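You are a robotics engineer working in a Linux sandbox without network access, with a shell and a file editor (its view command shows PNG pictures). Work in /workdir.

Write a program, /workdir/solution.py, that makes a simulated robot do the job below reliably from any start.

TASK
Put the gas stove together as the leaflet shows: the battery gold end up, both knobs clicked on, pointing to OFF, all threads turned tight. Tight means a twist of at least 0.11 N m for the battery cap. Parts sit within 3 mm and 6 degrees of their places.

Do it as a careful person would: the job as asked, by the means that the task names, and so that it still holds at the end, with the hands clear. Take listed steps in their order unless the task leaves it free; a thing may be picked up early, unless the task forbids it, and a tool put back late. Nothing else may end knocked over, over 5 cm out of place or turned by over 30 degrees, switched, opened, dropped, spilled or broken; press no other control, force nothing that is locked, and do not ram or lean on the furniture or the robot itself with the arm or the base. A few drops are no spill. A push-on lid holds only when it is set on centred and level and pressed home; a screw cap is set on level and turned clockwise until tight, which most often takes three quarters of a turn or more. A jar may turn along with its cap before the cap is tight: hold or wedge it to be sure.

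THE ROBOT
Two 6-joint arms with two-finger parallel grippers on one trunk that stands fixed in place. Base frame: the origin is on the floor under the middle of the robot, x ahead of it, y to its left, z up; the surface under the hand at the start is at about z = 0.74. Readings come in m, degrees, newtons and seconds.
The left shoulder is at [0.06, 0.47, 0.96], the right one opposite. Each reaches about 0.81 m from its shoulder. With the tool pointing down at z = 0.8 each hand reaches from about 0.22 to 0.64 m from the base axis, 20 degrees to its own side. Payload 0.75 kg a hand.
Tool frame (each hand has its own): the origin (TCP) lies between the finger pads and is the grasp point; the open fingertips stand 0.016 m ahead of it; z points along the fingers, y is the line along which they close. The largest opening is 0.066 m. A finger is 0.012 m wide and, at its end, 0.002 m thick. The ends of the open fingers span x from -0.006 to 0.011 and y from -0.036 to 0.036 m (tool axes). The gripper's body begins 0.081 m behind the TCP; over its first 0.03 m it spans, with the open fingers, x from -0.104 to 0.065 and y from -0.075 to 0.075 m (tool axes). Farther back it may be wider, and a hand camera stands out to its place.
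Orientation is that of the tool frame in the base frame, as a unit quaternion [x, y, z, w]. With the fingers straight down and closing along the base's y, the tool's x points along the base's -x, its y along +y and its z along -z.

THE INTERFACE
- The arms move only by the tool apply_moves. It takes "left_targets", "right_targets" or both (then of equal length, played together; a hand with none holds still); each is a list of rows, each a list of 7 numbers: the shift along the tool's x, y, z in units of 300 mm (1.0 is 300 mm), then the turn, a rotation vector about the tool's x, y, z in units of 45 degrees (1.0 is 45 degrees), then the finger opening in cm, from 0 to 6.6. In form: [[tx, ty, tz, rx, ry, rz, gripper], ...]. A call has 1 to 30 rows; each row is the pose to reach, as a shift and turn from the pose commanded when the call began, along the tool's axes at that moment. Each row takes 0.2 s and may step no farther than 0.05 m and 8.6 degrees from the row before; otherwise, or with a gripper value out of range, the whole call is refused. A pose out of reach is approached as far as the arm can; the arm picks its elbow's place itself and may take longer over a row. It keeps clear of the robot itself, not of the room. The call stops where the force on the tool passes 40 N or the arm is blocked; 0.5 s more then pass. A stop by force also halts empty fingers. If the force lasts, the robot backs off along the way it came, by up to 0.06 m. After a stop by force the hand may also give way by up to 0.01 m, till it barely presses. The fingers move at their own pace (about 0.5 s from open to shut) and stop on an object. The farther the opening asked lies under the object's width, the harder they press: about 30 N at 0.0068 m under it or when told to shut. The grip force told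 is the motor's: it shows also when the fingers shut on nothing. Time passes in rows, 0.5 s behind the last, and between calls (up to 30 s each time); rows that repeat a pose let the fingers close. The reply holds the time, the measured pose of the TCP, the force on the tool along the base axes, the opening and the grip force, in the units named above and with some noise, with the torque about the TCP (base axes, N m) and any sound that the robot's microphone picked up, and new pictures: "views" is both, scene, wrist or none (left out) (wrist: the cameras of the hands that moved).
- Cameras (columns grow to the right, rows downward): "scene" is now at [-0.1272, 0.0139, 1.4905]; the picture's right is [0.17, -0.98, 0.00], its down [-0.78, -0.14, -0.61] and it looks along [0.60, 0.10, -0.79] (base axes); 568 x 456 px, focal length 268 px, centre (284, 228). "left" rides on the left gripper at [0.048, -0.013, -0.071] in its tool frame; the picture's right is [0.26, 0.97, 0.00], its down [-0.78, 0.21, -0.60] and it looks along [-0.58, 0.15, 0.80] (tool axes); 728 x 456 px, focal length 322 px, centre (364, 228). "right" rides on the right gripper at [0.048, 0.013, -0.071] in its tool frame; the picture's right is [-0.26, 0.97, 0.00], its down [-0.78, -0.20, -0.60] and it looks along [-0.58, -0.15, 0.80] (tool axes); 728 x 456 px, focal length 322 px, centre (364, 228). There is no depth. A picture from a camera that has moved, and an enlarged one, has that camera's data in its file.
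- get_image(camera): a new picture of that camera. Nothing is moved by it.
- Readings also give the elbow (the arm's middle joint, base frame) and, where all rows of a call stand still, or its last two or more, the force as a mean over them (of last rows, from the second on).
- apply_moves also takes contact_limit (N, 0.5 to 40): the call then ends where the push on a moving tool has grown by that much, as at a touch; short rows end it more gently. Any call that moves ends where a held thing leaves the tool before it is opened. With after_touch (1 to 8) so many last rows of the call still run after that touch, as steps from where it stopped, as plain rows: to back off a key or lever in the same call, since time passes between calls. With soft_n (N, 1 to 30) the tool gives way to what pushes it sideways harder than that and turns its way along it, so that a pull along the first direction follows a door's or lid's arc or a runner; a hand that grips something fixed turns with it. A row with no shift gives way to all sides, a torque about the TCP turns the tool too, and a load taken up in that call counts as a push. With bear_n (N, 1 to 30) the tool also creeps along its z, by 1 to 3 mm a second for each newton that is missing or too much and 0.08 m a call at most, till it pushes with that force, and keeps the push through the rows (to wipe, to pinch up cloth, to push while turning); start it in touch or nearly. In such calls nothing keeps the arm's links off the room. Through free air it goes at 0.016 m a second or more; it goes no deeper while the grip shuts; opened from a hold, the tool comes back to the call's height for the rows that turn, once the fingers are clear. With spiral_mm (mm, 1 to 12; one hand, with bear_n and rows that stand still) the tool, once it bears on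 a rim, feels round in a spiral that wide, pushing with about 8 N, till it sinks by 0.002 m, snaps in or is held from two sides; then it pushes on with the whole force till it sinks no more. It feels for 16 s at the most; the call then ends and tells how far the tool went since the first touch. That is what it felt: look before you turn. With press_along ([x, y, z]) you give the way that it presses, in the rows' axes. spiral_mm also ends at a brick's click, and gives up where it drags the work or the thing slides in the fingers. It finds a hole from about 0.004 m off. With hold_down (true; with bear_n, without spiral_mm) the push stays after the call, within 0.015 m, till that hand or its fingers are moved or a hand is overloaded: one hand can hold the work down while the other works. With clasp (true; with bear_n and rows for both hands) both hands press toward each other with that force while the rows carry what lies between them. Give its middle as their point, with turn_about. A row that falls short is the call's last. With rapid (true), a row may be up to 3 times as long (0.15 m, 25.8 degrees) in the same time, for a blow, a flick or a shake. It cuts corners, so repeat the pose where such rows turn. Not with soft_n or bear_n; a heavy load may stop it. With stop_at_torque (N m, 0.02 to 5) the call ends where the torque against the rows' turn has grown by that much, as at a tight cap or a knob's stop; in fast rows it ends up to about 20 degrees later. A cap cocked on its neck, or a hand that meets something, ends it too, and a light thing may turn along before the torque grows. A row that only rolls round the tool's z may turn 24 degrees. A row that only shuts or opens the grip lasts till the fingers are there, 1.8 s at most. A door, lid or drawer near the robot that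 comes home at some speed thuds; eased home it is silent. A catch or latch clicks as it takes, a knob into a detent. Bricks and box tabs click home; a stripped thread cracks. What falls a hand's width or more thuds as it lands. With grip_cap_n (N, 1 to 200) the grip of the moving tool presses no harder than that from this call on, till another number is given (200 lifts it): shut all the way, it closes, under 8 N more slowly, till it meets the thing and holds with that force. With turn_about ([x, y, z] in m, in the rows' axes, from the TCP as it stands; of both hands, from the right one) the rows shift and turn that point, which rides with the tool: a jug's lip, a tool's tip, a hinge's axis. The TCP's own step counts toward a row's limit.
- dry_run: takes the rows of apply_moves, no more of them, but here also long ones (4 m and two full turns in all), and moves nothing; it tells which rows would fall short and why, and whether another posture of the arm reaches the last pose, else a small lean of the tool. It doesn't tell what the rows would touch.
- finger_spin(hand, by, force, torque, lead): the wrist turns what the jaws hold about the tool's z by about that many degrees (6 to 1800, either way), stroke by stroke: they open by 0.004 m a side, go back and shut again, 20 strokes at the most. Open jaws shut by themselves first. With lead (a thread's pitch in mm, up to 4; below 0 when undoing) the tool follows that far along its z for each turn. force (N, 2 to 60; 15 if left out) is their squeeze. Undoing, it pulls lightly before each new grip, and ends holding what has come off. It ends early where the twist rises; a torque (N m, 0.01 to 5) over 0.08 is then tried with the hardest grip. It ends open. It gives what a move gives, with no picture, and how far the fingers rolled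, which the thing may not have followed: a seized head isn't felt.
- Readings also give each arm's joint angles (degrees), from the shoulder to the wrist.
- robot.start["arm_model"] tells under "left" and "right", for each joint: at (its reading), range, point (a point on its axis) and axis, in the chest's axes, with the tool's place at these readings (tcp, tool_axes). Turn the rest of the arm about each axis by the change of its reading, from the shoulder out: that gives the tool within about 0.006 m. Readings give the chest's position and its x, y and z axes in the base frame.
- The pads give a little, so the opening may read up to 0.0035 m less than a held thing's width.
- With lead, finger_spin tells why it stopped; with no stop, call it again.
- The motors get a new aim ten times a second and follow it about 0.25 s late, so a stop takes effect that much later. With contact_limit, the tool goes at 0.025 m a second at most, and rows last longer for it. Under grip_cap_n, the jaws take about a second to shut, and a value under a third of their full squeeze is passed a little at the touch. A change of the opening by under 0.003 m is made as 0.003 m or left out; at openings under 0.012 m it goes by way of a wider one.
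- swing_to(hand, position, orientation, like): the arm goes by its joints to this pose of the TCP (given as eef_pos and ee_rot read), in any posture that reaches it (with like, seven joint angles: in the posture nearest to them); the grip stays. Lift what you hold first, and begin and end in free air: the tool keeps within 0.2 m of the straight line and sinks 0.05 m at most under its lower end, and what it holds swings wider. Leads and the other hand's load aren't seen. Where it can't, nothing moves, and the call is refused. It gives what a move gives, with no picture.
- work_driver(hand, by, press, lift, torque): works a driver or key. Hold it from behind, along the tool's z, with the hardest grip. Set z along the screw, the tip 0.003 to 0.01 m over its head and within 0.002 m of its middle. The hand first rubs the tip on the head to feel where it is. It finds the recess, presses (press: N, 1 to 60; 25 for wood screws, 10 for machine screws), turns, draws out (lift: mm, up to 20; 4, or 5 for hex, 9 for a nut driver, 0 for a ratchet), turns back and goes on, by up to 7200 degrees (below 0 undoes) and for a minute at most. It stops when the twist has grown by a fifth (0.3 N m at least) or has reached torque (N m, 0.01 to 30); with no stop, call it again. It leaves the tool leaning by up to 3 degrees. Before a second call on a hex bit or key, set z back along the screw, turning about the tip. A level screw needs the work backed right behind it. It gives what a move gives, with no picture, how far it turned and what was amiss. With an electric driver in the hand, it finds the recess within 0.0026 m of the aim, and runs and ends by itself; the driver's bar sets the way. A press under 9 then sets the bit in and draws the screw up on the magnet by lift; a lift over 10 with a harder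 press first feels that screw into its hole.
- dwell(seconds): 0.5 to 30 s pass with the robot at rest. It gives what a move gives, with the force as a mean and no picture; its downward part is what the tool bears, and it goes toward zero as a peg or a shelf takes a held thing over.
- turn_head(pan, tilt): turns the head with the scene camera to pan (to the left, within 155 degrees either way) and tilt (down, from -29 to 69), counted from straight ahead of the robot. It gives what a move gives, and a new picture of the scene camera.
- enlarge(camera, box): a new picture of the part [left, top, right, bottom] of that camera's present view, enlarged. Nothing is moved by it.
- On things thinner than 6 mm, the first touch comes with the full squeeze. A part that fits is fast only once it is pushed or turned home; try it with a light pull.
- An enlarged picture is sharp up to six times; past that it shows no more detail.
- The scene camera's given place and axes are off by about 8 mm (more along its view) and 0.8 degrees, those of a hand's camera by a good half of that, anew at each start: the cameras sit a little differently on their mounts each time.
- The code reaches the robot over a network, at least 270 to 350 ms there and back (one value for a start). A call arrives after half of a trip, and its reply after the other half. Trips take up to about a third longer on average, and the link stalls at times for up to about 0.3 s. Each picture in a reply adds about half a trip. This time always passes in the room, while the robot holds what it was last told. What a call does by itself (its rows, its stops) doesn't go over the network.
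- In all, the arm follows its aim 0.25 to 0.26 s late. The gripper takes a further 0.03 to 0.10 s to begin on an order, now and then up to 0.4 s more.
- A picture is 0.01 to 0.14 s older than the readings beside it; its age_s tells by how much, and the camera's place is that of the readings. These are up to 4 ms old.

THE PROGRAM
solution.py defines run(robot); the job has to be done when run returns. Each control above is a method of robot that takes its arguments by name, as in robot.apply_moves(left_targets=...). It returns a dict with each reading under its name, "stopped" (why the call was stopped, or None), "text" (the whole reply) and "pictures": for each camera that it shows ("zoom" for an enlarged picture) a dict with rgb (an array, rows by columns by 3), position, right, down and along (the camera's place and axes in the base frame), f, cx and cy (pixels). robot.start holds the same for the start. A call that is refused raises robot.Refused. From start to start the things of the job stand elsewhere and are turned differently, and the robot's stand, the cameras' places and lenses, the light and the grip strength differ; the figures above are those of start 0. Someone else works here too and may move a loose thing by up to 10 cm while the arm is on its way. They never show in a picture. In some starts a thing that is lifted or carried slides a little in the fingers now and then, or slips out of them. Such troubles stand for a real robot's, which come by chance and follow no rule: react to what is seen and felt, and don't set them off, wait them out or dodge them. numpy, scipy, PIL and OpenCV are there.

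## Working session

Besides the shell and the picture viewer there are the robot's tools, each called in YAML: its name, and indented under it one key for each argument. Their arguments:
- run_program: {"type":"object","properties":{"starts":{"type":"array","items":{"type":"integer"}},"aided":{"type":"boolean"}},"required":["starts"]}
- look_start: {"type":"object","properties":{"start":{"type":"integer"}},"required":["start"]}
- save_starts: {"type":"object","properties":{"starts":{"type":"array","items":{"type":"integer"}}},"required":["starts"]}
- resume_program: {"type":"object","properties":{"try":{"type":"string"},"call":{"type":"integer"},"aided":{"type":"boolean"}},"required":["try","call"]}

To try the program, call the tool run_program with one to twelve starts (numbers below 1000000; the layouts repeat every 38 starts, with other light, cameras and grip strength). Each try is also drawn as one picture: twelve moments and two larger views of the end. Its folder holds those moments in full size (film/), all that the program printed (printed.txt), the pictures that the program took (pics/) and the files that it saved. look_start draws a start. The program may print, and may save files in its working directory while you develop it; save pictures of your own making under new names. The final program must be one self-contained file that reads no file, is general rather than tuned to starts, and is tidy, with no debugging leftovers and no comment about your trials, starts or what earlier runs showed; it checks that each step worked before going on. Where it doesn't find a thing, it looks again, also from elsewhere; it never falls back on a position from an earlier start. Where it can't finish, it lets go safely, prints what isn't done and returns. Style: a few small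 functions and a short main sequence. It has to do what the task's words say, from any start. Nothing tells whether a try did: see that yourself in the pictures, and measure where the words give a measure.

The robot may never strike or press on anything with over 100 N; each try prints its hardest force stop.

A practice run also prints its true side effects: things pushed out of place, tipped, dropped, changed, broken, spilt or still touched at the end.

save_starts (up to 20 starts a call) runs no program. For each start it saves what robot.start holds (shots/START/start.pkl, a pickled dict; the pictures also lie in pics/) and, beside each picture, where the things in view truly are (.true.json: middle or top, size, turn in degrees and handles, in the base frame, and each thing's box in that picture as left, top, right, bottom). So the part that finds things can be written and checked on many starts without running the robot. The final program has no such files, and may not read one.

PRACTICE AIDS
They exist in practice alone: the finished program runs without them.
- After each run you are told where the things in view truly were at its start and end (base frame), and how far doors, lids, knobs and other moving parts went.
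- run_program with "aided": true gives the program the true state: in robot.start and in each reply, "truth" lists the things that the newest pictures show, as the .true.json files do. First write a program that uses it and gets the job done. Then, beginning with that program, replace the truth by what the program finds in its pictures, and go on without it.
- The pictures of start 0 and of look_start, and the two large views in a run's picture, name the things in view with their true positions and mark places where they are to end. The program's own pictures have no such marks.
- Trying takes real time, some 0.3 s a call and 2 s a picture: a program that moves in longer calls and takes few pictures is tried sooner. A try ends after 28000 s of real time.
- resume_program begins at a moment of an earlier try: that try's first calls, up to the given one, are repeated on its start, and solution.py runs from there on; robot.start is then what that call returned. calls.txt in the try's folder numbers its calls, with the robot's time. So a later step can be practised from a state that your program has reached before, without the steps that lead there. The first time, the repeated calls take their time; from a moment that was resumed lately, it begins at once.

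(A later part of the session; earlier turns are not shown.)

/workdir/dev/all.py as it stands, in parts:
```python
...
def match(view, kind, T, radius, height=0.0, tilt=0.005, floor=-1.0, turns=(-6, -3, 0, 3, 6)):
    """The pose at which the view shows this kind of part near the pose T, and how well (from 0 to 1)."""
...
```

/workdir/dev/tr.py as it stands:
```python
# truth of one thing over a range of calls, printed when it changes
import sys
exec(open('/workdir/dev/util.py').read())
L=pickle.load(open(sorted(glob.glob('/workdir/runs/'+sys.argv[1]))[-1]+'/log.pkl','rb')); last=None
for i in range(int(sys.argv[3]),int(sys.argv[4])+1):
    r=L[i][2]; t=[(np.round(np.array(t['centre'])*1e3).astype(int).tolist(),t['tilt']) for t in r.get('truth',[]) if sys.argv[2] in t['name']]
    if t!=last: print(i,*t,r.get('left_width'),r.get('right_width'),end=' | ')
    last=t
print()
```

run_program:
  starts: [0,4,6,7,8,9]
  aided: true

```text
start 0: the program ran to its end; ended at 2818 s after 1504 calls; force stops 0; side effects: none; picture: runs/014_start0/film.png
truly, at the start (base frame, m): drip ring middle [0.429, -0.276, 0.748], turned 104.0 degrees; large burner base middle [0.228, -0.258, 0.752], turned 91.0 degrees; large flame ring middle [0.506, -0.423, 0.749], turned -97.0 degrees; large burner cap middle [0.299, -0.307, 0.748], turned 85.0 degrees; pan support middle [0.663, -0.337, 0.772], turned -168.0 degrees; drip ring middle [0.492, 0.488, 0.748], turned -159.0 degrees; small burner base middle [0.252, 0.455, 0.752], turned 163.0 degrees; small flame ring middle [0.306, 0.579, 0.749], turned -170.0 degrees; small burner cap middle [0.352, 0.404, 0.748], turned -57.0 degrees; pan support middle [0.735, 0.396, 0.772], turned -114.0 degrees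; igniter battery middle [0.264, 0.379, 0.765], turned 71.0 degrees; stove knob middle [0.291, 0.193, 0.754], turned -68.0 degrees; stove knob middle [0.256, 0.079, 0.754], turned 26.0 degrees; battery cap middle [0.253, -0.047, 0.752], turned 34.0 degrees; gas stove middle [0.465, 0.089, 0.785], turned -90.0 degrees
truly, at the end (base frame, m): drip ring middle [0.489, -0.034, 0.818], turned -175.0 degrees; large burner base middle [0.49, 0.234, 0.826], turned -2.0 degrees; large flame ring middle [0.491, 0.233, 0.84], turned -116.0 degrees; large burner cap middle [0.491, 0.233, 0.85], turned 85.0 degrees; pan support middle [0.504, -0.196, 0.802], turned 174.0 degrees; drip ring middle [0.49, 0.236, 0.818], turned -95.0 degrees; small burner base middle [0.49, -0.034, 0.826], turned 154.0 degrees; small flame ring middle [0.491, -0.034, 0.84], turned 57.0 degrees; small burner cap middle [0.49, -0.035, 0.85], turned -80.0 degrees; pan support middle [0.405, 0.561, 0.772], turned 52.0 degrees; stove knob middle [0.365, 0.161, 0.824], turned -90.0 degrees; stove knob middle [0.365, 0.039, 0.824], turned -88.0 degrees; battery cap middle [0.535, 0.1, 0.822], turned 108.0 degrees
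battery: dropped
battery: no hand can get at it
drip ring: dropped
drip ring: dropped
large base: dropped
small base: dropped
small flame ring: dropped
large burner cap: dropped
small burner cap: dropped
pan support: dropped
pan support: no hand can get at it
pan support: no hand can get at it
pan support: no hand can get at it
pan support: no hand can get at it
pan support: no hand can get at it
pan support: no hand can get at it
pan support: no hand can get at it
pan support: no hand can get at it
pan support: no hand can get at it
pan support: no hand can get at it
pan support: no hand can get at it
pan support: dropped
pan support: it is nowhere to be seen
pan support: it is nowhere to be seen
pan support: it is nowhere to be seen
pan support: it is nowhere to be seen
pan support: it is nowhere to be seen
pan support: it is nowhere to be seen
pan support: it is nowhere to be seen
pan support: it is nowhere to be seen
pan support: it is nowhere to be seen
pan support: it is nowhere to be seen
pan support: it is nowhere to be seen
knob: dropped
knob: dropped

start 4: the program ran to its end; ended at 1718 s after 909 calls; force stops 0; side effects: none; picture: runs/014_start4/film.png
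truly, at the start (base frame, m): drip ring middle [0.445, -0.328, 0.748], turned -101.0 degrees; large burner base middle [0.428, -0.5, 0.752], turned -99.0 degrees; large flame ring middle [0.287, -0.32, 0.749], turned 120.0 degrees; large burner cap middle [0.328, -0.087, 0.748], turned 60.0 degrees; pan support middle [0.656, -0.378, 0.772], turned 5.0 degrees; drip ring middle [0.473, 0.444, 0.748], turned -123.0 degrees; small burner base middle [0.324, 0.378, 0.752], turned 12.0 degrees; small flame ring middle [0.297, 0.487, 0.749], turned 7.0 degrees; small burner cap middle [0.328, 0.194, 0.748], turned 15.0 degrees; pan support middle [0.71, 0.41, 0.772], turned 96.0 degrees; igniter battery middle [0.276, 0.144, 0.765], turned 104.0 degrees; stove knob middle [0.301, 0.001, 0.754], turned 123.0 degrees; stove knob middle [0.328, 0.098, 0.754], turned -100.0 degrees; battery cap middle [0.29, -0.188, 0.752], turned 23.0 degrees; gas stove middle [0.515, 0.039, 0.785], turned -90.0 degrees
truly, at the end (base frame, m): drip ring middle [0.541, -0.084, 0.818], turned -53.0 degrees; large burner base middle [0.54, 0.185, 0.826], turned -21.0 degrees; large flame ring middle [0.54, 0.184, 0.84], turned 111.0 degrees; large burner cap middle [0.54, 0.184, 0.85], turned 80.0 degrees; pan support middle [0.558, -0.235, 0.803], turned 2.0 degrees; drip ring middle [0.54, 0.184, 0.818], turned -132.0 degrees; small burner base middle [0.54, -0.084, 0.826], turned -107.0 degrees; small flame ring middle [0.541, -0.084, 0.84], turned -63.0 degrees; small burner cap middle [0.542, -0.083, 0.85], turned 13.0 degrees; pan support middle [0.542, 0.184, 0.835], turned 90.0 degrees; igniter battery middle [0.554, 0.06, 0.835], turned 158.0 degrees; stove knob middle [0.415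, -0.011, 0.824], turned -92.0 degrees; stove knob middle [0.415, 0.111, 0.824], turned -91.0 degrees; battery cap middle [0.29, -0.188, 0.752], turned 23.0 degrees
battery: dropped
battery: it is no longer as it was seen
battery: it is no longer as it was seen
battery: it is no longer as it was seen
battery: it is no longer as it was seen
battery: it is no longer as it was seen
battery: it is no longer as it was seen
battery: it is no longer as it was seen
battery: it is no longer as it was seen
battery: it is no longer as it was seen
battery: it is no longer as it was seen
battery: it is no longer as it was seen
drip ring: dropped
small base: dropped
large flame ring: dropped
small flame ring: dropped
large burner cap: dropped
small burner cap: dropped
small burner cap: it is no longer as it was seen
pan support: dropped
pan support: dropped
pan support: it is nowhere to be seen
pan support: nowhere
pan support: nowhere
pan support: nowhere
pan support: nowhere
pan support: nowhere
pan support: nowhere
pan support: nowhere
pan support: nowhere
pan support: nowhere
pan support: nowhere
knob: dropped
knob: dropped

start 6: the program ran to its end; ended at 3342 s after 1796 calls; force stops 0; side effects: none; picture: runs/014_start6/film.png
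truly, at the start (base frame, m): drip ring middle [0.485, -0.479, 0.748], turned -79.0 degrees; large burner base middle [0.375, -0.332, 0.752], turned 83.0 degrees; large flame ring middle [0.341, -0.51, 0.749], turned 176.0 degrees; large burner cap middle [0.468, -0.314, 0.748], turned 96.0 degrees; pan support middle [0.723, -0.428, 0.772], turned 4.0 degrees; drip ring middle [0.46, 0.479, 0.748], turned 1.0 degrees; small burner base middle [0.593, 0.31, 0.752], turned -10.0 degrees; small flame ring middle [0.602, 0.502, 0.749], turned 160.0 degrees; small burner cap middle [0.396, 0.344, 0.748], turned 179.0 degrees; pan support middle [0.771, 0.444, 0.772], turned -81.0 degrees; igniter battery middle [0.389, 0.154, 0.765], turned -57.0 degrees; stove knob middle [0.371, 0.01, 0.754], turned 176.0 degrees; stove knob middle [0.325, -0.083, 0.754], turned 159.0 degrees; battery cap middle [0.378, -0.217, 0.752], turned 94.0 degrees; gas stove middle [0.565, -0.011, 0.785], turned -90.0 degrees
truly, at the end (base frame, m): drip ring middle [0.591, -0.135, 0.818], turned -74.0 degrees; large burner base middle [0.59, 0.135, 0.826], turned -134.0 degrees; large flame ring middle [0.59, 0.134, 0.84], turned -172.0 degrees; large burner cap middle [0.59, 0.133, 0.85], turned 92.0 degrees; pan support middle [0.658, -0.245, 0.806], turned 53.0 degrees; drip ring middle [0.59, 0.134, 0.818], turned -61.0 degrees; small burner base middle [0.589, -0.136, 0.826], turned -15.0 degrees; small flame ring middle [0.589, -0.137, 0.84], turned 112.0 degrees; small burner cap middle [0.59, -0.136, 0.85], turned 148.0 degrees; pan support middle [0.59, 0.134, 0.835], turned -89.0 degrees; stove knob middle [0.351, 0.015, 0.753], turned 94.0 degrees; stove knob middle [0.49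, -0.033, 0.824], turned -90.0 degrees; battery cap middle [0.635, -0.001, 0.822], turned 40.0 degrees
battery: dropped
battery cap: dropped
drip ring: dropped
drip ring: dropped
drip ring: it does not sit right
large base: dropped
large base: it is no longer as it was seen
large base: it is no longer as it was seen
large base: it is no longer as it was seen
large base: it is no longer as it was seen
large base: it is no longer as it was seen
large base: it is no longer as it was seen
small base: it is no longer as it was seen
small base: dropped
large flame ring: dropped
small flame ring: dropped
small burner cap: dropped
pan support: dropped
pan support: it is nowhere to be seen
pan support: nowhere
pan support: nowhere
pan support: nowhere
pan support: nowhere
pan support: nowhere
pan support: nowhere
pan support: nowhere
pan support: nowhere
pan support: nowhere
pan support: nowhere
knob: dropped
knob: it is not fast
knob: it is not fast
knob: it is not fast
knob: it is not fast
knob: it is not fast
knob: it is not fast
knob: it is not fast
knob: it is not fast
knob: it is not fast
knob: it is not fast
knob: it is not fast
knob: dropped
knob: it is nowhere to be seen
knob: it is nowhere to be seen
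knob: it is nowhere to be seen
knob: it is nowhere to be seen
knob: it is nowhere to be seen
knob: it is nowhere to be seen
knob: it is nowhere to be seen
knob: it is nowhere to be seen
knob: it is nowhere to be seen
knob: it is nowhere to be seen
knob: it is nowhere to be seen

start 7: the program ran to its end; ended at 2850 s after 1314 calls; force stops 1, the hardest at 40 N; side effects: none; picture: runs/014_start7/film.png
truly, at the start (base frame, m): drip ring middle [0.407, -0.343, 0.748], turned -93.0 degrees; large burner base middle [0.272, -0.245, 0.752], turned -90.0 degrees; large flame ring middle [0.28, -0.331, 0.749], turned 97.0 degrees; large burner cap middle [0.274, -0.148, 0.748], turned 69.0 degrees; pan support middle [0.612, -0.391, 0.772], turned -155.0 degrees; drip ring middle [0.46, 0.472, 0.748], turned -74.0 degrees; small burner base middle [0.244, 0.323, 0.752], turned 58.0 degrees; small flame ring middle [0.274, 0.41, 0.749], turned 51.0 degrees; small burner cap middle [0.264, 0.205, 0.748], turned -80.0 degrees; pan support middle [0.684, 0.478, 0.772], turned -61.0 degrees; igniter battery middle [0.23, 0.072, 0.765], turned -95.0 degrees; stove knob middle [0.261, -0.009, 0.754], turned 94.0 degrees; stove knob middle [0.282, 0.138, 0.754], turned -7.0 degrees; battery cap middle [0.278, -0.065, 0.752], turned -90.0 degrees; gas stove middle [0.465, 0.039, 0.785], turned -90.0 degrees
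truly, at the end (base frame, m): 
battery: dropped
drip ring: dropped
drip ring: stopped in row 1 (left hand): the force on the tool passed its limit at 40 N (the readings are from after the stop); the commanded pose is now the measured one
drip ring: the fingers did not close on it
drip ring: dropped
large base: dropped
large base: it is no longer as it was seen
large base: it is no longer as it was seen
large base: it is no longer as it was seen
large base: it is no longer as it was seen
large base: it is no longer as it was seen
large base: the fingers did not close on it
large base: it is no longer as it was seen
large base: it is no longer as it was seen
large base: it is no longer as it was seen
small base: dropped
small base: it is no longer as it was seen
small base: it is no longer as it was seen
small base: no hand can get at it
small base: no hand can get at it
small base: no hand can get at it
small base: no hand can get at it
small base: no hand can get at it
small base: it is no longer as it was seen
small base: it is no longer as it was seen
small base: it is no longer as it was seen
small base: no hand can get at it
pan support: dropped
pan support: it is no longer as it was seen
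pan support: it does not sit right
pan support: it is no longer as it was seen
pan support: it is no longer as it was seen
pan support: it is no longer as it was seen
pan support: it is no longer as it was seen
pan support: nowhere
pan support: it is no longer as it was seen
pan support: it is no longer as it was seen
pan support: it is no longer as it was seen
pan support: it is no longer as it was seen
pan support: it is no longer as it was seen
pan support: it is nowhere to be seen
pan support: it is nowhere to be seen
pan support: it is nowhere to be seen
pan support: it is nowhere to be seen
pan support: it is nowhere to be seen
pan support: it is nowhere to be seen
pan support: it is nowhere to be seen
pan support: it is nowhere to be seen
pan support: it is nowhere to be seen
pan support: it is nowhere to be seen
pan support: it is nowhere to be seen
knob: dropped
knob: dropped
knob: it is nowhere to be seen
knob: nowhere
knob: nowhere
knob: nowhere
knob: nowhere
knob: nowhere
knob: nowhere
knob: nowhere
knob: nowhere
knob: nowhere
knob: nowhere

start 8: the program ran to its end; ended at 1977 s after 1017 calls; force stops 0; side effects: none; picture: runs/014_start8/film.png
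truly, at the start (base frame, m): drip ring middle [0.372, -0.476, 0.748], turned -104.0 degrees; large burner base middle [0.27, -0.177, 0.752], turned -103.0 degrees; large flame ring middle [0.305, -0.314, 0.749], turned 173.0 degrees; large burner cap middle [0.267, -0.064, 0.748], turned 91.0 degrees; pan support middle [0.668, -0.391, 0.772], turned -5.0 degrees; drip ring middle [0.495, 0.504, 0.748], turned 155.0 degrees; small burner base middle [0.374, 0.358, 0.752], turned 19.0 degrees; small flame ring middle [0.264, 0.454, 0.749], turned 172.0 degrees; small burner cap middle [0.246, 0.113, 0.748], turned -141.0 degrees; pan support middle [0.765, 0.39, 0.772], turned -131.0 degrees; igniter battery middle [0.258, 0.178, 0.765], turned -94.0 degrees; stove knob middle [0.218, 0.023, 0.754], turned -95.0 degrees; stove knob middle [0.286, 0.034, 0.754], turned 84.0 degrees; battery cap middle [0.497, -0.34, 0.752], turned -151.0 degrees; gas stove middle [0.465, 0.039, 0.785], turned -90.0 degrees
truly, at the end (base frame, m): drip ring middle [0.489, -0.085, 0.818], turned -44.0 degrees; large burner base middle [0.491, 0.185, 0.826], turned -83.0 degrees; large flame ring middle [0.491, 0.184, 0.84], turned -54.0 degrees; large burner cap middle [0.49, 0.183, 0.85], turned 106.0 degrees; pan support middle [0.51, -0.235, 0.803], turned 1.0 degrees; drip ring middle [0.49, 0.184, 0.818], turned 139.0 degrees; small burner base middle [0.489, -0.085, 0.826], turned -66.0 degrees; small flame ring middle [0.489, -0.084, 0.84], turned 129.0 degrees; small burner cap middle [0.26, 0.068, 0.748], turned -163.0 degrees; pan support middle [0.488, 0.184, 0.835], turned 180.0 degrees; stove knob middle [0.365, -0.011, 0.824], turned -91.0 degrees; stove knob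 middle [0.365, 0.111, 0.824], turned -90.0 degrees; battery cap middle [0.535, 0.05, 0.822], turned -174.0 degrees
battery: dropped
battery cap: dropped
drip ring: dropped
drip ring: dropped
large base: dropped
large base: the fingers did not close on it
large base: it is no longer as it was seen
large base: it is no longer as it was seen
large base: it is no longer as it was seen
large base: it is no longer as it was seen
small base: dropped
small base: it is no longer as it was seen
small base: it is no longer as it was seen
small base: it is no longer as it was seen
small base: it is no longer as it was seen
large flame ring: dropped
small flame ring: dropped
large burner cap: dropped
small burner cap: dropped
small burner cap: no hand can get at it
small burner cap: no hand can get at it
small burner cap: no hand can get at it
small burner cap: no hand can get at it
small burner cap: no hand can get at it
small burner cap: no hand can get at it
small burner cap: no hand can get at it
small burner cap: no hand can get at it
small burner cap: no hand can get at it
small burner cap: no hand can get at it
small burner cap: no hand can get at it
pan support: dropped
pan support: it is nowhere to be seen
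pan support: nowhere
pan support: nowhere
pan support: nowhere
pan support: nowhere
pan support: nowhere
pan support: nowhere
pan support: nowhere
pan support: nowhere
pan support: nowhere
pan support: nowhere
knob: dropped
knob: dropped

start 9: the program ran to its end; ended at 1682 s after 957 calls; force stops 0; side effects: none; picture: runs/014_start9/film.png
truly, at the start (base frame, m): drip ring middle [0.522, -0.378, 0.748], turned -90.0 degrees; large burner base middle [0.542, -0.52, 0.752], turned 96.0 degrees; large flame ring middle [0.369, -0.298, 0.749], turned -144.0 degrees; large burner cap middle [0.38, -0.205, 0.748], turned -85.0 degrees; pan support middle [0.725, -0.444, 0.772], turned 29.0 degrees; drip ring middle [0.526, 0.481, 0.748], turned -112.0 degrees; small burner base middle [0.452, 0.323, 0.752], turned 39.0 degrees; small flame ring middle [0.378, 0.434, 0.749], turned -90.0 degrees; small burner cap middle [0.368, 0.278, 0.748], turned 44.0 degrees; pan support middle [0.731, 0.39, 0.772], turned 167.0 degrees; igniter battery middle [0.389, 0.094, 0.765], turned -40.0 degrees; stove knob middle [0.369, -0.038, 0.754], turned 12.0 degrees; stove knob middle [0.376, 0.029, 0.754], turned 118.0 degrees; battery cap middle [0.364, -0.142, 0.752], turned 83.0 degrees; gas stove middle [0.565, -0.011, 0.785], turned -90.0 degrees
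truly, at the end (base frame, m): drip ring middle [0.589, -0.134, 0.818], turned -43.0 degrees; large burner base middle [0.443, -0.304, 0.752], turned 124.0 degrees; large flame ring middle [0.369, -0.298, 0.749], turned -144.0 degrees; large burner cap middle [0.38, -0.205, 0.748], turned -85.0 degrees; pan support middle [0.589, -0.135, 0.835], turned 90.0 degrees; drip ring middle [0.591, 0.135, 0.818], turned -168.0 degrees; small burner base middle [0.59, -0.135, 0.826], turned -29.0 degrees; small flame ring middle [0.373, 0.272, 0.764], turned -105.0 degrees; pan support middle [0.592, 0.135, 0.835], turned 90.0 degrees; stove knob middle [0.465, -0.061, 0.824], turned -91.0 degrees; stove knob middle [0.465, 0.061, 0.824], turned -91.0 degrees; battery cap middle [0.635, 0.0, 0.822], turned 89.0 degrees
battery: dropped
battery cap: dropped
drip ring: dropped
drip ring: dropped
large base: dropped
large base: it is no longer as it was seen
large base: it is no longer as it was seen
large base: it is no longer as it was seen
large base: it is no longer as it was seen
large base: it is no longer as it was seen
large base: it is no longer as it was seen
large base: it is no longer as it was seen
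large base: it is no longer as it was seen
large base: it is no longer as it was seen
large base: it is no longer as it was seen
large base: it is no longer as it was seen
small base: dropped
small flame ring: dropped
small flame ring: it is no longer as it was seen
small flame ring: it is no longer as it was seen
small flame ring: it is no longer as it was seen
small flame ring: it is no longer as it was seen
small flame ring: it is no longer as it was seen
small flame ring: it is no longer as it was seen
small flame ring: it is no longer as it was seen
small flame ring: it is no longer as it was seen
small flame ring: it is no longer as it was seen
pan support: dropped
pan support: dropped
knob: dropped
```

```bash
cd /workdir && cat > dev/drops.py <<'E'
import sys,glob,re
for d in sorted(glob.glob('/workdir/runs/'+sys.argv[1])):
    out=[];cur=None
    for l in open(d+'/notes.txt'):
        if ' DROP ' in l:
            m=re.match(r'\[(\d+)\] DROP ([a-z ]+) (\d+) (\d+) \[([^\]]*)\] (.*)',l)
            p=[float(x) for x in m[5].split()]
            T=[([float(x) for x in a.replace(',',' ').split()],int(float(t))) for a,t in re.findall(r'array\(\[([^\]]*)\]\), ([\d.]+)',m[6])]
            c,t=min(T,key=lambda e:(e[0][0]-p[0])**2+(e[0][1]-p[1])**2) if T else ([0,0,0],-1)
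            cur=['%s@%s z%.0f>(%.0f %.0f %.0f) t%d'%(''.join(w[0] for w in m[2].split())+m[2][1:3]*(' ' not in m[2]),m[1],p[2],*c,t),0]
        elif cur and 'TROUBLE' in l: cur[1]+=1
        elif cur and ('FITTED' in l or 'FAILED' in l):
            out.append(cur[0]+(' FAIL' if 'FAILED' in l else ' ok%d'%(cur[1]-1) if cur[1]>1 else '')); cur=None
    print(d[-8:],' | '.join(out))
E
python dev/drops.py '014*'
```

```text
4_start0 bat@66 z884>(392 249 835) t0 ok1 | dr@332 z908>(495 414 748) t0 | dr@374 z856>(434 -274 748) t0 | lb@424 z854>(235 -249 752) t0 | sb@494 z857>(0 0 0) t-1 | sfr@621 z795>(306 579 749) t0 | lbc@665 z798>(291 -163 748) t0 | sbc@713 z877>(437 124 818) t0 | ps@761 z881>(405 561 772) t180 FAIL | ps@1085 z934>(504 -196 802) t36 FAIL | kno@1410 z871>(302 183 754) t0 | kno@1458 z850>(275 74 754) t0
4_start4 bat@66 z896>(549 58 835) t0 FAIL | dr@224 z852>(473 446 748) t0 | sb@334 z831>(326 377 752) t0 | lfr@380 z858>(309 -266 749) t0 | sfr@462 z798>(298 487 749) t0 | lbc@530 z881>(326 -85 748) t0 | sbc@577 z887>(394 102 818) t0 ok1 | ps@635 z895>(630 410 772) t0 | ps@677 z939>(558 -234 803) t37 FAIL | kno@821 z881>(354 126 754) t0 | kno@868 z870>(352 -3 754) t0
4_start6 bat@63 z899>(480 96 835) t0 | bc@107 z866>(505 -113 822) t0 | dr@270 z854>(511 360 748) t0 | dr@315 z858>(541 -330 756) t7 ok1 | lb@393 z881>(443 -100 822) t0 ok6 | sb@510 z870>(492 316 752) t0 | lfr@576 z792>(341 -510 749) t0 | sfr@637 z870>(485 321 749) t0 | sbc@738 z790>(369 169 748) t0 | ps@807 z961>(657 -245 806) t29 FAIL | kno@919 z871>(351 15 753) t129 FAIL | kno@1517 z874>(490 -33 824) t0 FAIL
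4_start7 bat@61 z895>(420 58 835) t0 | dr@198 z789>(469 484 748) t0 ok2 | dr@280 z859>(409 -341 748) t0 | lb@320 z856>(0 0 0) t-1 FAIL | sb@440 z882>(0 0 0) t-1 FAIL | ps@553 z915>(0 0 0) t-1 FAIL | kno@1167 z847>(0 0 0) t-1 | kno@1213 z877>(0 0 0) t-1 FAIL
4_start8 bat@63 z901>(291 144 765) t0 | bc@107 z881>(514 -168 822) t0 | dr@250 z880>(489 242 829) t11 | dr@298 z876>(464 -196 818) t0 | lb@342 z856>(260 -155 752) t0 ok5 | sb@443 z886>(408 159 830) t25 ok4 | lfr@549 z860>(372 17 821) t8 | sfr@594 z873>(361 215 819) t0 | lbc@639 z886>(373 70 818) t0 | sbc@682 z870>(260 68 748) t180 FAIL | ps@806 z921>(510 -235 803) t37 FAIL | kno@922 z877>(298 40 754) t0 | kno@973 z847>(242 15 754) t0
4_start9 bat@64 z902>(446 71 835) t0 | bc@113 z890>(524 -57 822) t0 | dr@302 z863>(556 367 748) t0 | dr@347 z836>(519 -378 748) t0 | lb@394 z857>(443 -304 752) t0 FAIL | sb@557 z867>(407 296 752) t0 | sfr@621 z803>(373 272 764) t0 FAIL | ps@767 z929>(631 340 772) t0 | ps@815 z919>(647 -411 772) t0 | kno@860 z883>(391 36 754) t0
```

```bash
cd /workdir && n(){ echo "== $1"; awk -F'[][]' -v a=$2 -v b=$3 '$2>=a && $2<=b' runs/$1/notes.txt | grep -E "found|at seat|lost|inspect|way up|DROP" | sed 's/array//g; s/  */ /g; s/[][()]//g' | cut -c1-120; }; n 014_start4 66 90; n 014_start6 393 420; n 014_start9 394 420;  n 014_start9 621 650; n 014_start8 342 365; n 014_start7 320 345; n 014_start7 440 462
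```

```text
== 014_start4
66 DROP battery 17 18 586.8 55.42 895.52 549., 58., 835., 0, 160.0
77 lost battery 0.0
77 at seat battery 0.96 -5.48 11.53 0.01 1.41
79 inspect battery 0.0 -7.92 9.41 0.73 turn 0.0
90 lost battery 0.88
90 at seat battery 1.0 -2.34 8.31 -0.  0.83
== 014_start6
393 DROP large base 14 19 452.97 -60.23 880.62  443., -100., 822., 0, 143.0
401 lost large base 0.0013
401 at seat large base 0.64 -18.76 -3.83 -0.01 6.81
403 inspect large base 0.34 10.12 2.8 0.1  turn -0.0675
411 lost large base 0.37
411 at seat large base 0.66 -20.24 -4.16 -0.  0.31
413 inspect large base 0.49  5.65 1.1 -3.75 turn 0.0
== 014_start9
394 DROP large base 13 22  427.28 -247.52 856.58  443., -304., 752., 0, 124.0
405 lost large base 0.0
405 at seat large base 0.76 -15.34 -2.8 -0.  1.15
407 inspect large base 0.33  5.01 5.28 -0.53 turn 0.0
418 lost large base 0.49
418 at seat large base 0.78 -15.44 -2.15 -0.  2.14
420 inspect large base 0.29 7.11 3.68 1.03 turn 0.0
== 014_start9
621 DROP small flame ring 9 15 373.49 205.33 803.26 373., 272., 764., 0, -105.0
632 lost small flame ring 0.0
632 lost small burner cap 0.0502
632 at seat small flame ring 0.0 -11.89 4.99 0.03 1.63
632 found small flame ring 0 49.21 380.86 280.44 740.02 -0.0
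632 found small burner cap 0 -1.1  448.98 -311.06 740.  0.0
634 inspect small flame ring 0.48 -9.42 -5.63 7.97 turn -0.0
647 inspect small flame ring 0.44 -5.42 -1.75 5.97 turn 0.0
== 014_start8
342 DROP large base 3 11  292.94 -155.9 855.82  260., -155., 752., 0, -107.0
350 lost large base 0.0834
350 at seat large base 0.62 -14.83 -4.39 0.01 3.44
352 inspect large base 0.64  5.55 3.45 -2.99 turn -0.0522
352 way up large base -35.48 15.11 0.73
354 inspect large base 0.62 -12.73 -2. -5.19 turn -0.0
354 way up large base 0.17 -40.9 0.56
== 014_start7
320 DROP large base 7 13  334.89 -143.96 855.59 
328 lost large base 0.0584
328 lost large burner cap 0.0
328 at seat large base 0.83 -17.41 -5.28 -0.  6.43
328 found large burner cap 0 24.78  260.73 -108.37 740.  0.0
330 inspect large base 0.48 13.29 2.95 0.34 turn -0.0035
338 lost large base 0.47
338 at seat large base 0.87 -16.28 -5.46 -0.  6.52
340 inspect large base 0.5  2.93 6.2 -0.67 turn 0.0088
== 014_start7
440 DROP small base 20 23 470.08 -65.4 881.79 
449 lost small base 0.0711
449 lost large base 0.52
449 at seat small base 0.46 -14.36 -4.99 -0.  3.6
449 found small base 1 9.41  462.77 -150.38 810.  76.56
451 inspect small base 0.08 -8.27 -1.02 -0.96 turn 6.56
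459 lost small base 0.44
459 at seat small base 0.51 -12.18 2.43 0.  1.5
459 found small base 1 8.56  463.17 -150.39 810.  76.75
461 inspect small base 0.28  7.07 0.22 -1.04 turn -6.15
```

```bash
cd /workdir && awk -F'[][]' -v a=919 -v b=1030 '$2>=a && $2<=b' runs/014_start6/notes.txt | grep -v settle | sed 's/array//g; s/  */ /g; s/[][()]//g' | cut -c1-130 | awk '!/press/ || ++n%4==1' | head -40; export OMP_NUM_THREADS=1; python dev/tr.py 014_start6 "gas stove" 0 1790 | cut -c1-600;  awk -F'[][]' -v a=198 -v b=235 '$2>=a && $2<=b' runs/014_start7/notes.txt | sed 's/array//g; s/  */ /g; s/[][()]//g' | cut -c1-130 | head -24
```

```text
919 DROP knob 11 26 434.49 39. 870.6  351., 15., 753., 129, 94.0, 325., -83., 754., 0, 159.0
919 TROUBLE knob dropped
927 lost knob 0.26
927 at seat knob 0.12 18.97 24.59 -0.03 2.02
927 found knob 0 -34.04  646.98 -315.49 740.02 169.02
927 plan knob left direct 1.4 0, 0, 0 30 325.68 -87.03 739.91 -110 491.87 55.28 810.  -1 0, 0
929 inspect knob 0.86 -1.52 0.08 1.12 turn -0.57
935 gripped 0.0108  1.53 -1.07 0.81
937 held 0.87  1.39 -0.04 0.36 -0.4 -0.8 -0.22
937 seat 0. 0. 0.
940 down  0. -0.24 -2.72 -1. 0.8 1.2
941 down  0.35 -0.18 -0.82 0.8 0.1 2.5
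942 press  0.77 -0.84 -1.3  -1. -0.6 3.9 
946 press  3.04 -3.01 -1.49 -3. 3.6 12.5 
950 press  5.3 -6.43 -2.59 -7.1 4.9 21.  
954 press  7.16 -9.61 -2.89 -8.2 6. 26.5 
959 TROUBLE knob it is not fast
967 lost knob 0.88
967 lost knob 0.41
967 at seat knob 0.84  7.56 -10.3 0.  2.39
967 found knob 0 -35.96  649.53 -315.08 739.99 -179.64
967 plan knob left direct 3.3 0, 0, 0 38 499.43 44.98 810.  1 491.87 55.28 810.  -1 0, 0
969 inspect knob 0.77  0.4 -0.56 0.3  turn -0.67
974 gripped 0.0108 -0.56 -1.76 -0.47
976 held 1.0 0.07 0.09 0.55  0.05 -0.47 0.33
976 seat -0. -0.1 -0.08
982 down  0.06 0.09 -1.13  0.6 -0.7 2.2
983 down  0.56 -0.17 -0.46  0.2 -0.5 2.8
986 press  2.1 -1.37 -0.99 -4. 3.4 9.6 
990 press  4.16 -3.48 -1.19 -7.4 5.5 18.  
994 press  6.23 -6.81 -1.2  -9.2 7.9 23.3 
1001 TROUBLE knob it is not fast
1009 lost knob 0.9
1009 lost knob 0.42
1009 at seat knob 0.84  8.52 -7.05 -0.01 2.94
1009 found knob 0 -31.45  649.45 -313.2 740.01 -171.34
1009 plan knob left direct 2.8 0, 0, 0 20 500.39 48.24 809.99 1 491.87 55.28 810.  -1 0, 0
1011 inspect knob 0.86  0.04 -0.13 0.61 turn -1.25
1020 gripped 0.0108  0.83 -2.26 -1.22
1022 held 0.93  0.12 0.18 -0.05 -0.04 0.44 0.74
0 ([565, -11, 785], 0) 0.0659 0.0659 | 4 0.0659 0.0659 | 8 ([565, -11, 785], 0) 0.0659 0.0659 | 29 0.0659 0.0659 | 30 ([565, -11, 785], 0) 0.0659 0.0659 | 51 0.0659 0.0659 | 52 ([565, -11, 785], 0) 0.0659 0.0659 | 68 0.0659 0.0559 | 72 ([565, -11, 785], 0) 0.0659 0.0659 | 95 0.0659 0.0656 | 97 ([565, -11, 785], 0) 0.0659 0.0656 | 112 0.0659 0.0656 | 116 ([565, -11, 785], 0) 0.0659 0.0656 | 256 0.0659 0.0659 | 258 ([565, -11, 785], 0) 0.0659 0.0659 | 275 0.0392 0.0659 | 279 ([565, -11, 785], 0) 0.0659 0.0659 | 302 0.0659 0.0659 | 304 ([565, -11, 785], 0) 0.0659 0.0659 | 320 0.0659 0.0392 | 324 
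198 DROP drip ring 1 15 458.34 387.74 789.34  407., -343., 748., 0, -93.0, 469., 484., 748., 0, -75.0
198 TROUBLE drip ring dropped
206 stove moved -0.1 0.14 0.  0.0213
206 plan drip ring left direct 1.0 0, 0, -0.0645 10 474.83 485.38 737.05 -13 493.48 184.9 810.  -33 0, 0
208 inspect drip ring 0.71 -1.58 1.06 0.35 turn 0.0
212 settle 3 -0.24 0.71 -0.46
213 settle 1 -0.89 0.27 -1.39
215 settle 2  1.82 -0.66 2.46
219 settle 4  1.82 -0.51 2.49
220 STOPPED stopped in row 1 left hand: the force on the tool passed its limit at 40 N the readings are from after the stop; the c
220 TROUBLE drip ring stopped in row 1 left hand: the force on the tool passed its limit at 40 N the readings are from after the s
228 stove moved -0.02 0. -0.  -0.0006
228 plan drip ring left direct 1.3 0, 0, -0.0645 -15 482.53 492.01 737.47 -12 493.46 184.9 810.  -78 0, 0
230 inspect drip ring 0.65 -1.42 1.43 -3.96 turn -0.0
233 settle 2  0.14 0.61 -1.52
234 settle 1 0.58 0.23 0.18
```

```bash
cd /workdir && grep -h "stove moved" runs/01[2-4]*/notes.txt | sed 's/[][]/ /g' | awk '{d=sqrt($4*$4+$5*$5); if(d>0.6) print; n++} END{print n}' | head -20; grep -h "gas stove" runs/01[0-2]*/*.txt 2>/dev/null | head -3 | cut -c1-200; ls runs/014_start6 | head -20; grep -n "" src/6_handling.py | sed -n '1,45p' | cut -c1-60 | head -5
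```

```text
 854  stove moved  25.54 -0.17  0.    0.0531
 1219  stove moved  -1.04 -0.27 -0.    0.14
273
calls.txt
film
film.png
log.pkl
notes.txt
pics
printed.txt
shown.pkl
solution.py
1:# --------------------------------------------------------
2:
3:def holding(arm, hold):
4:    return max(hold.width - 0.0055, 0.0005) < arm.width < 
5:
```

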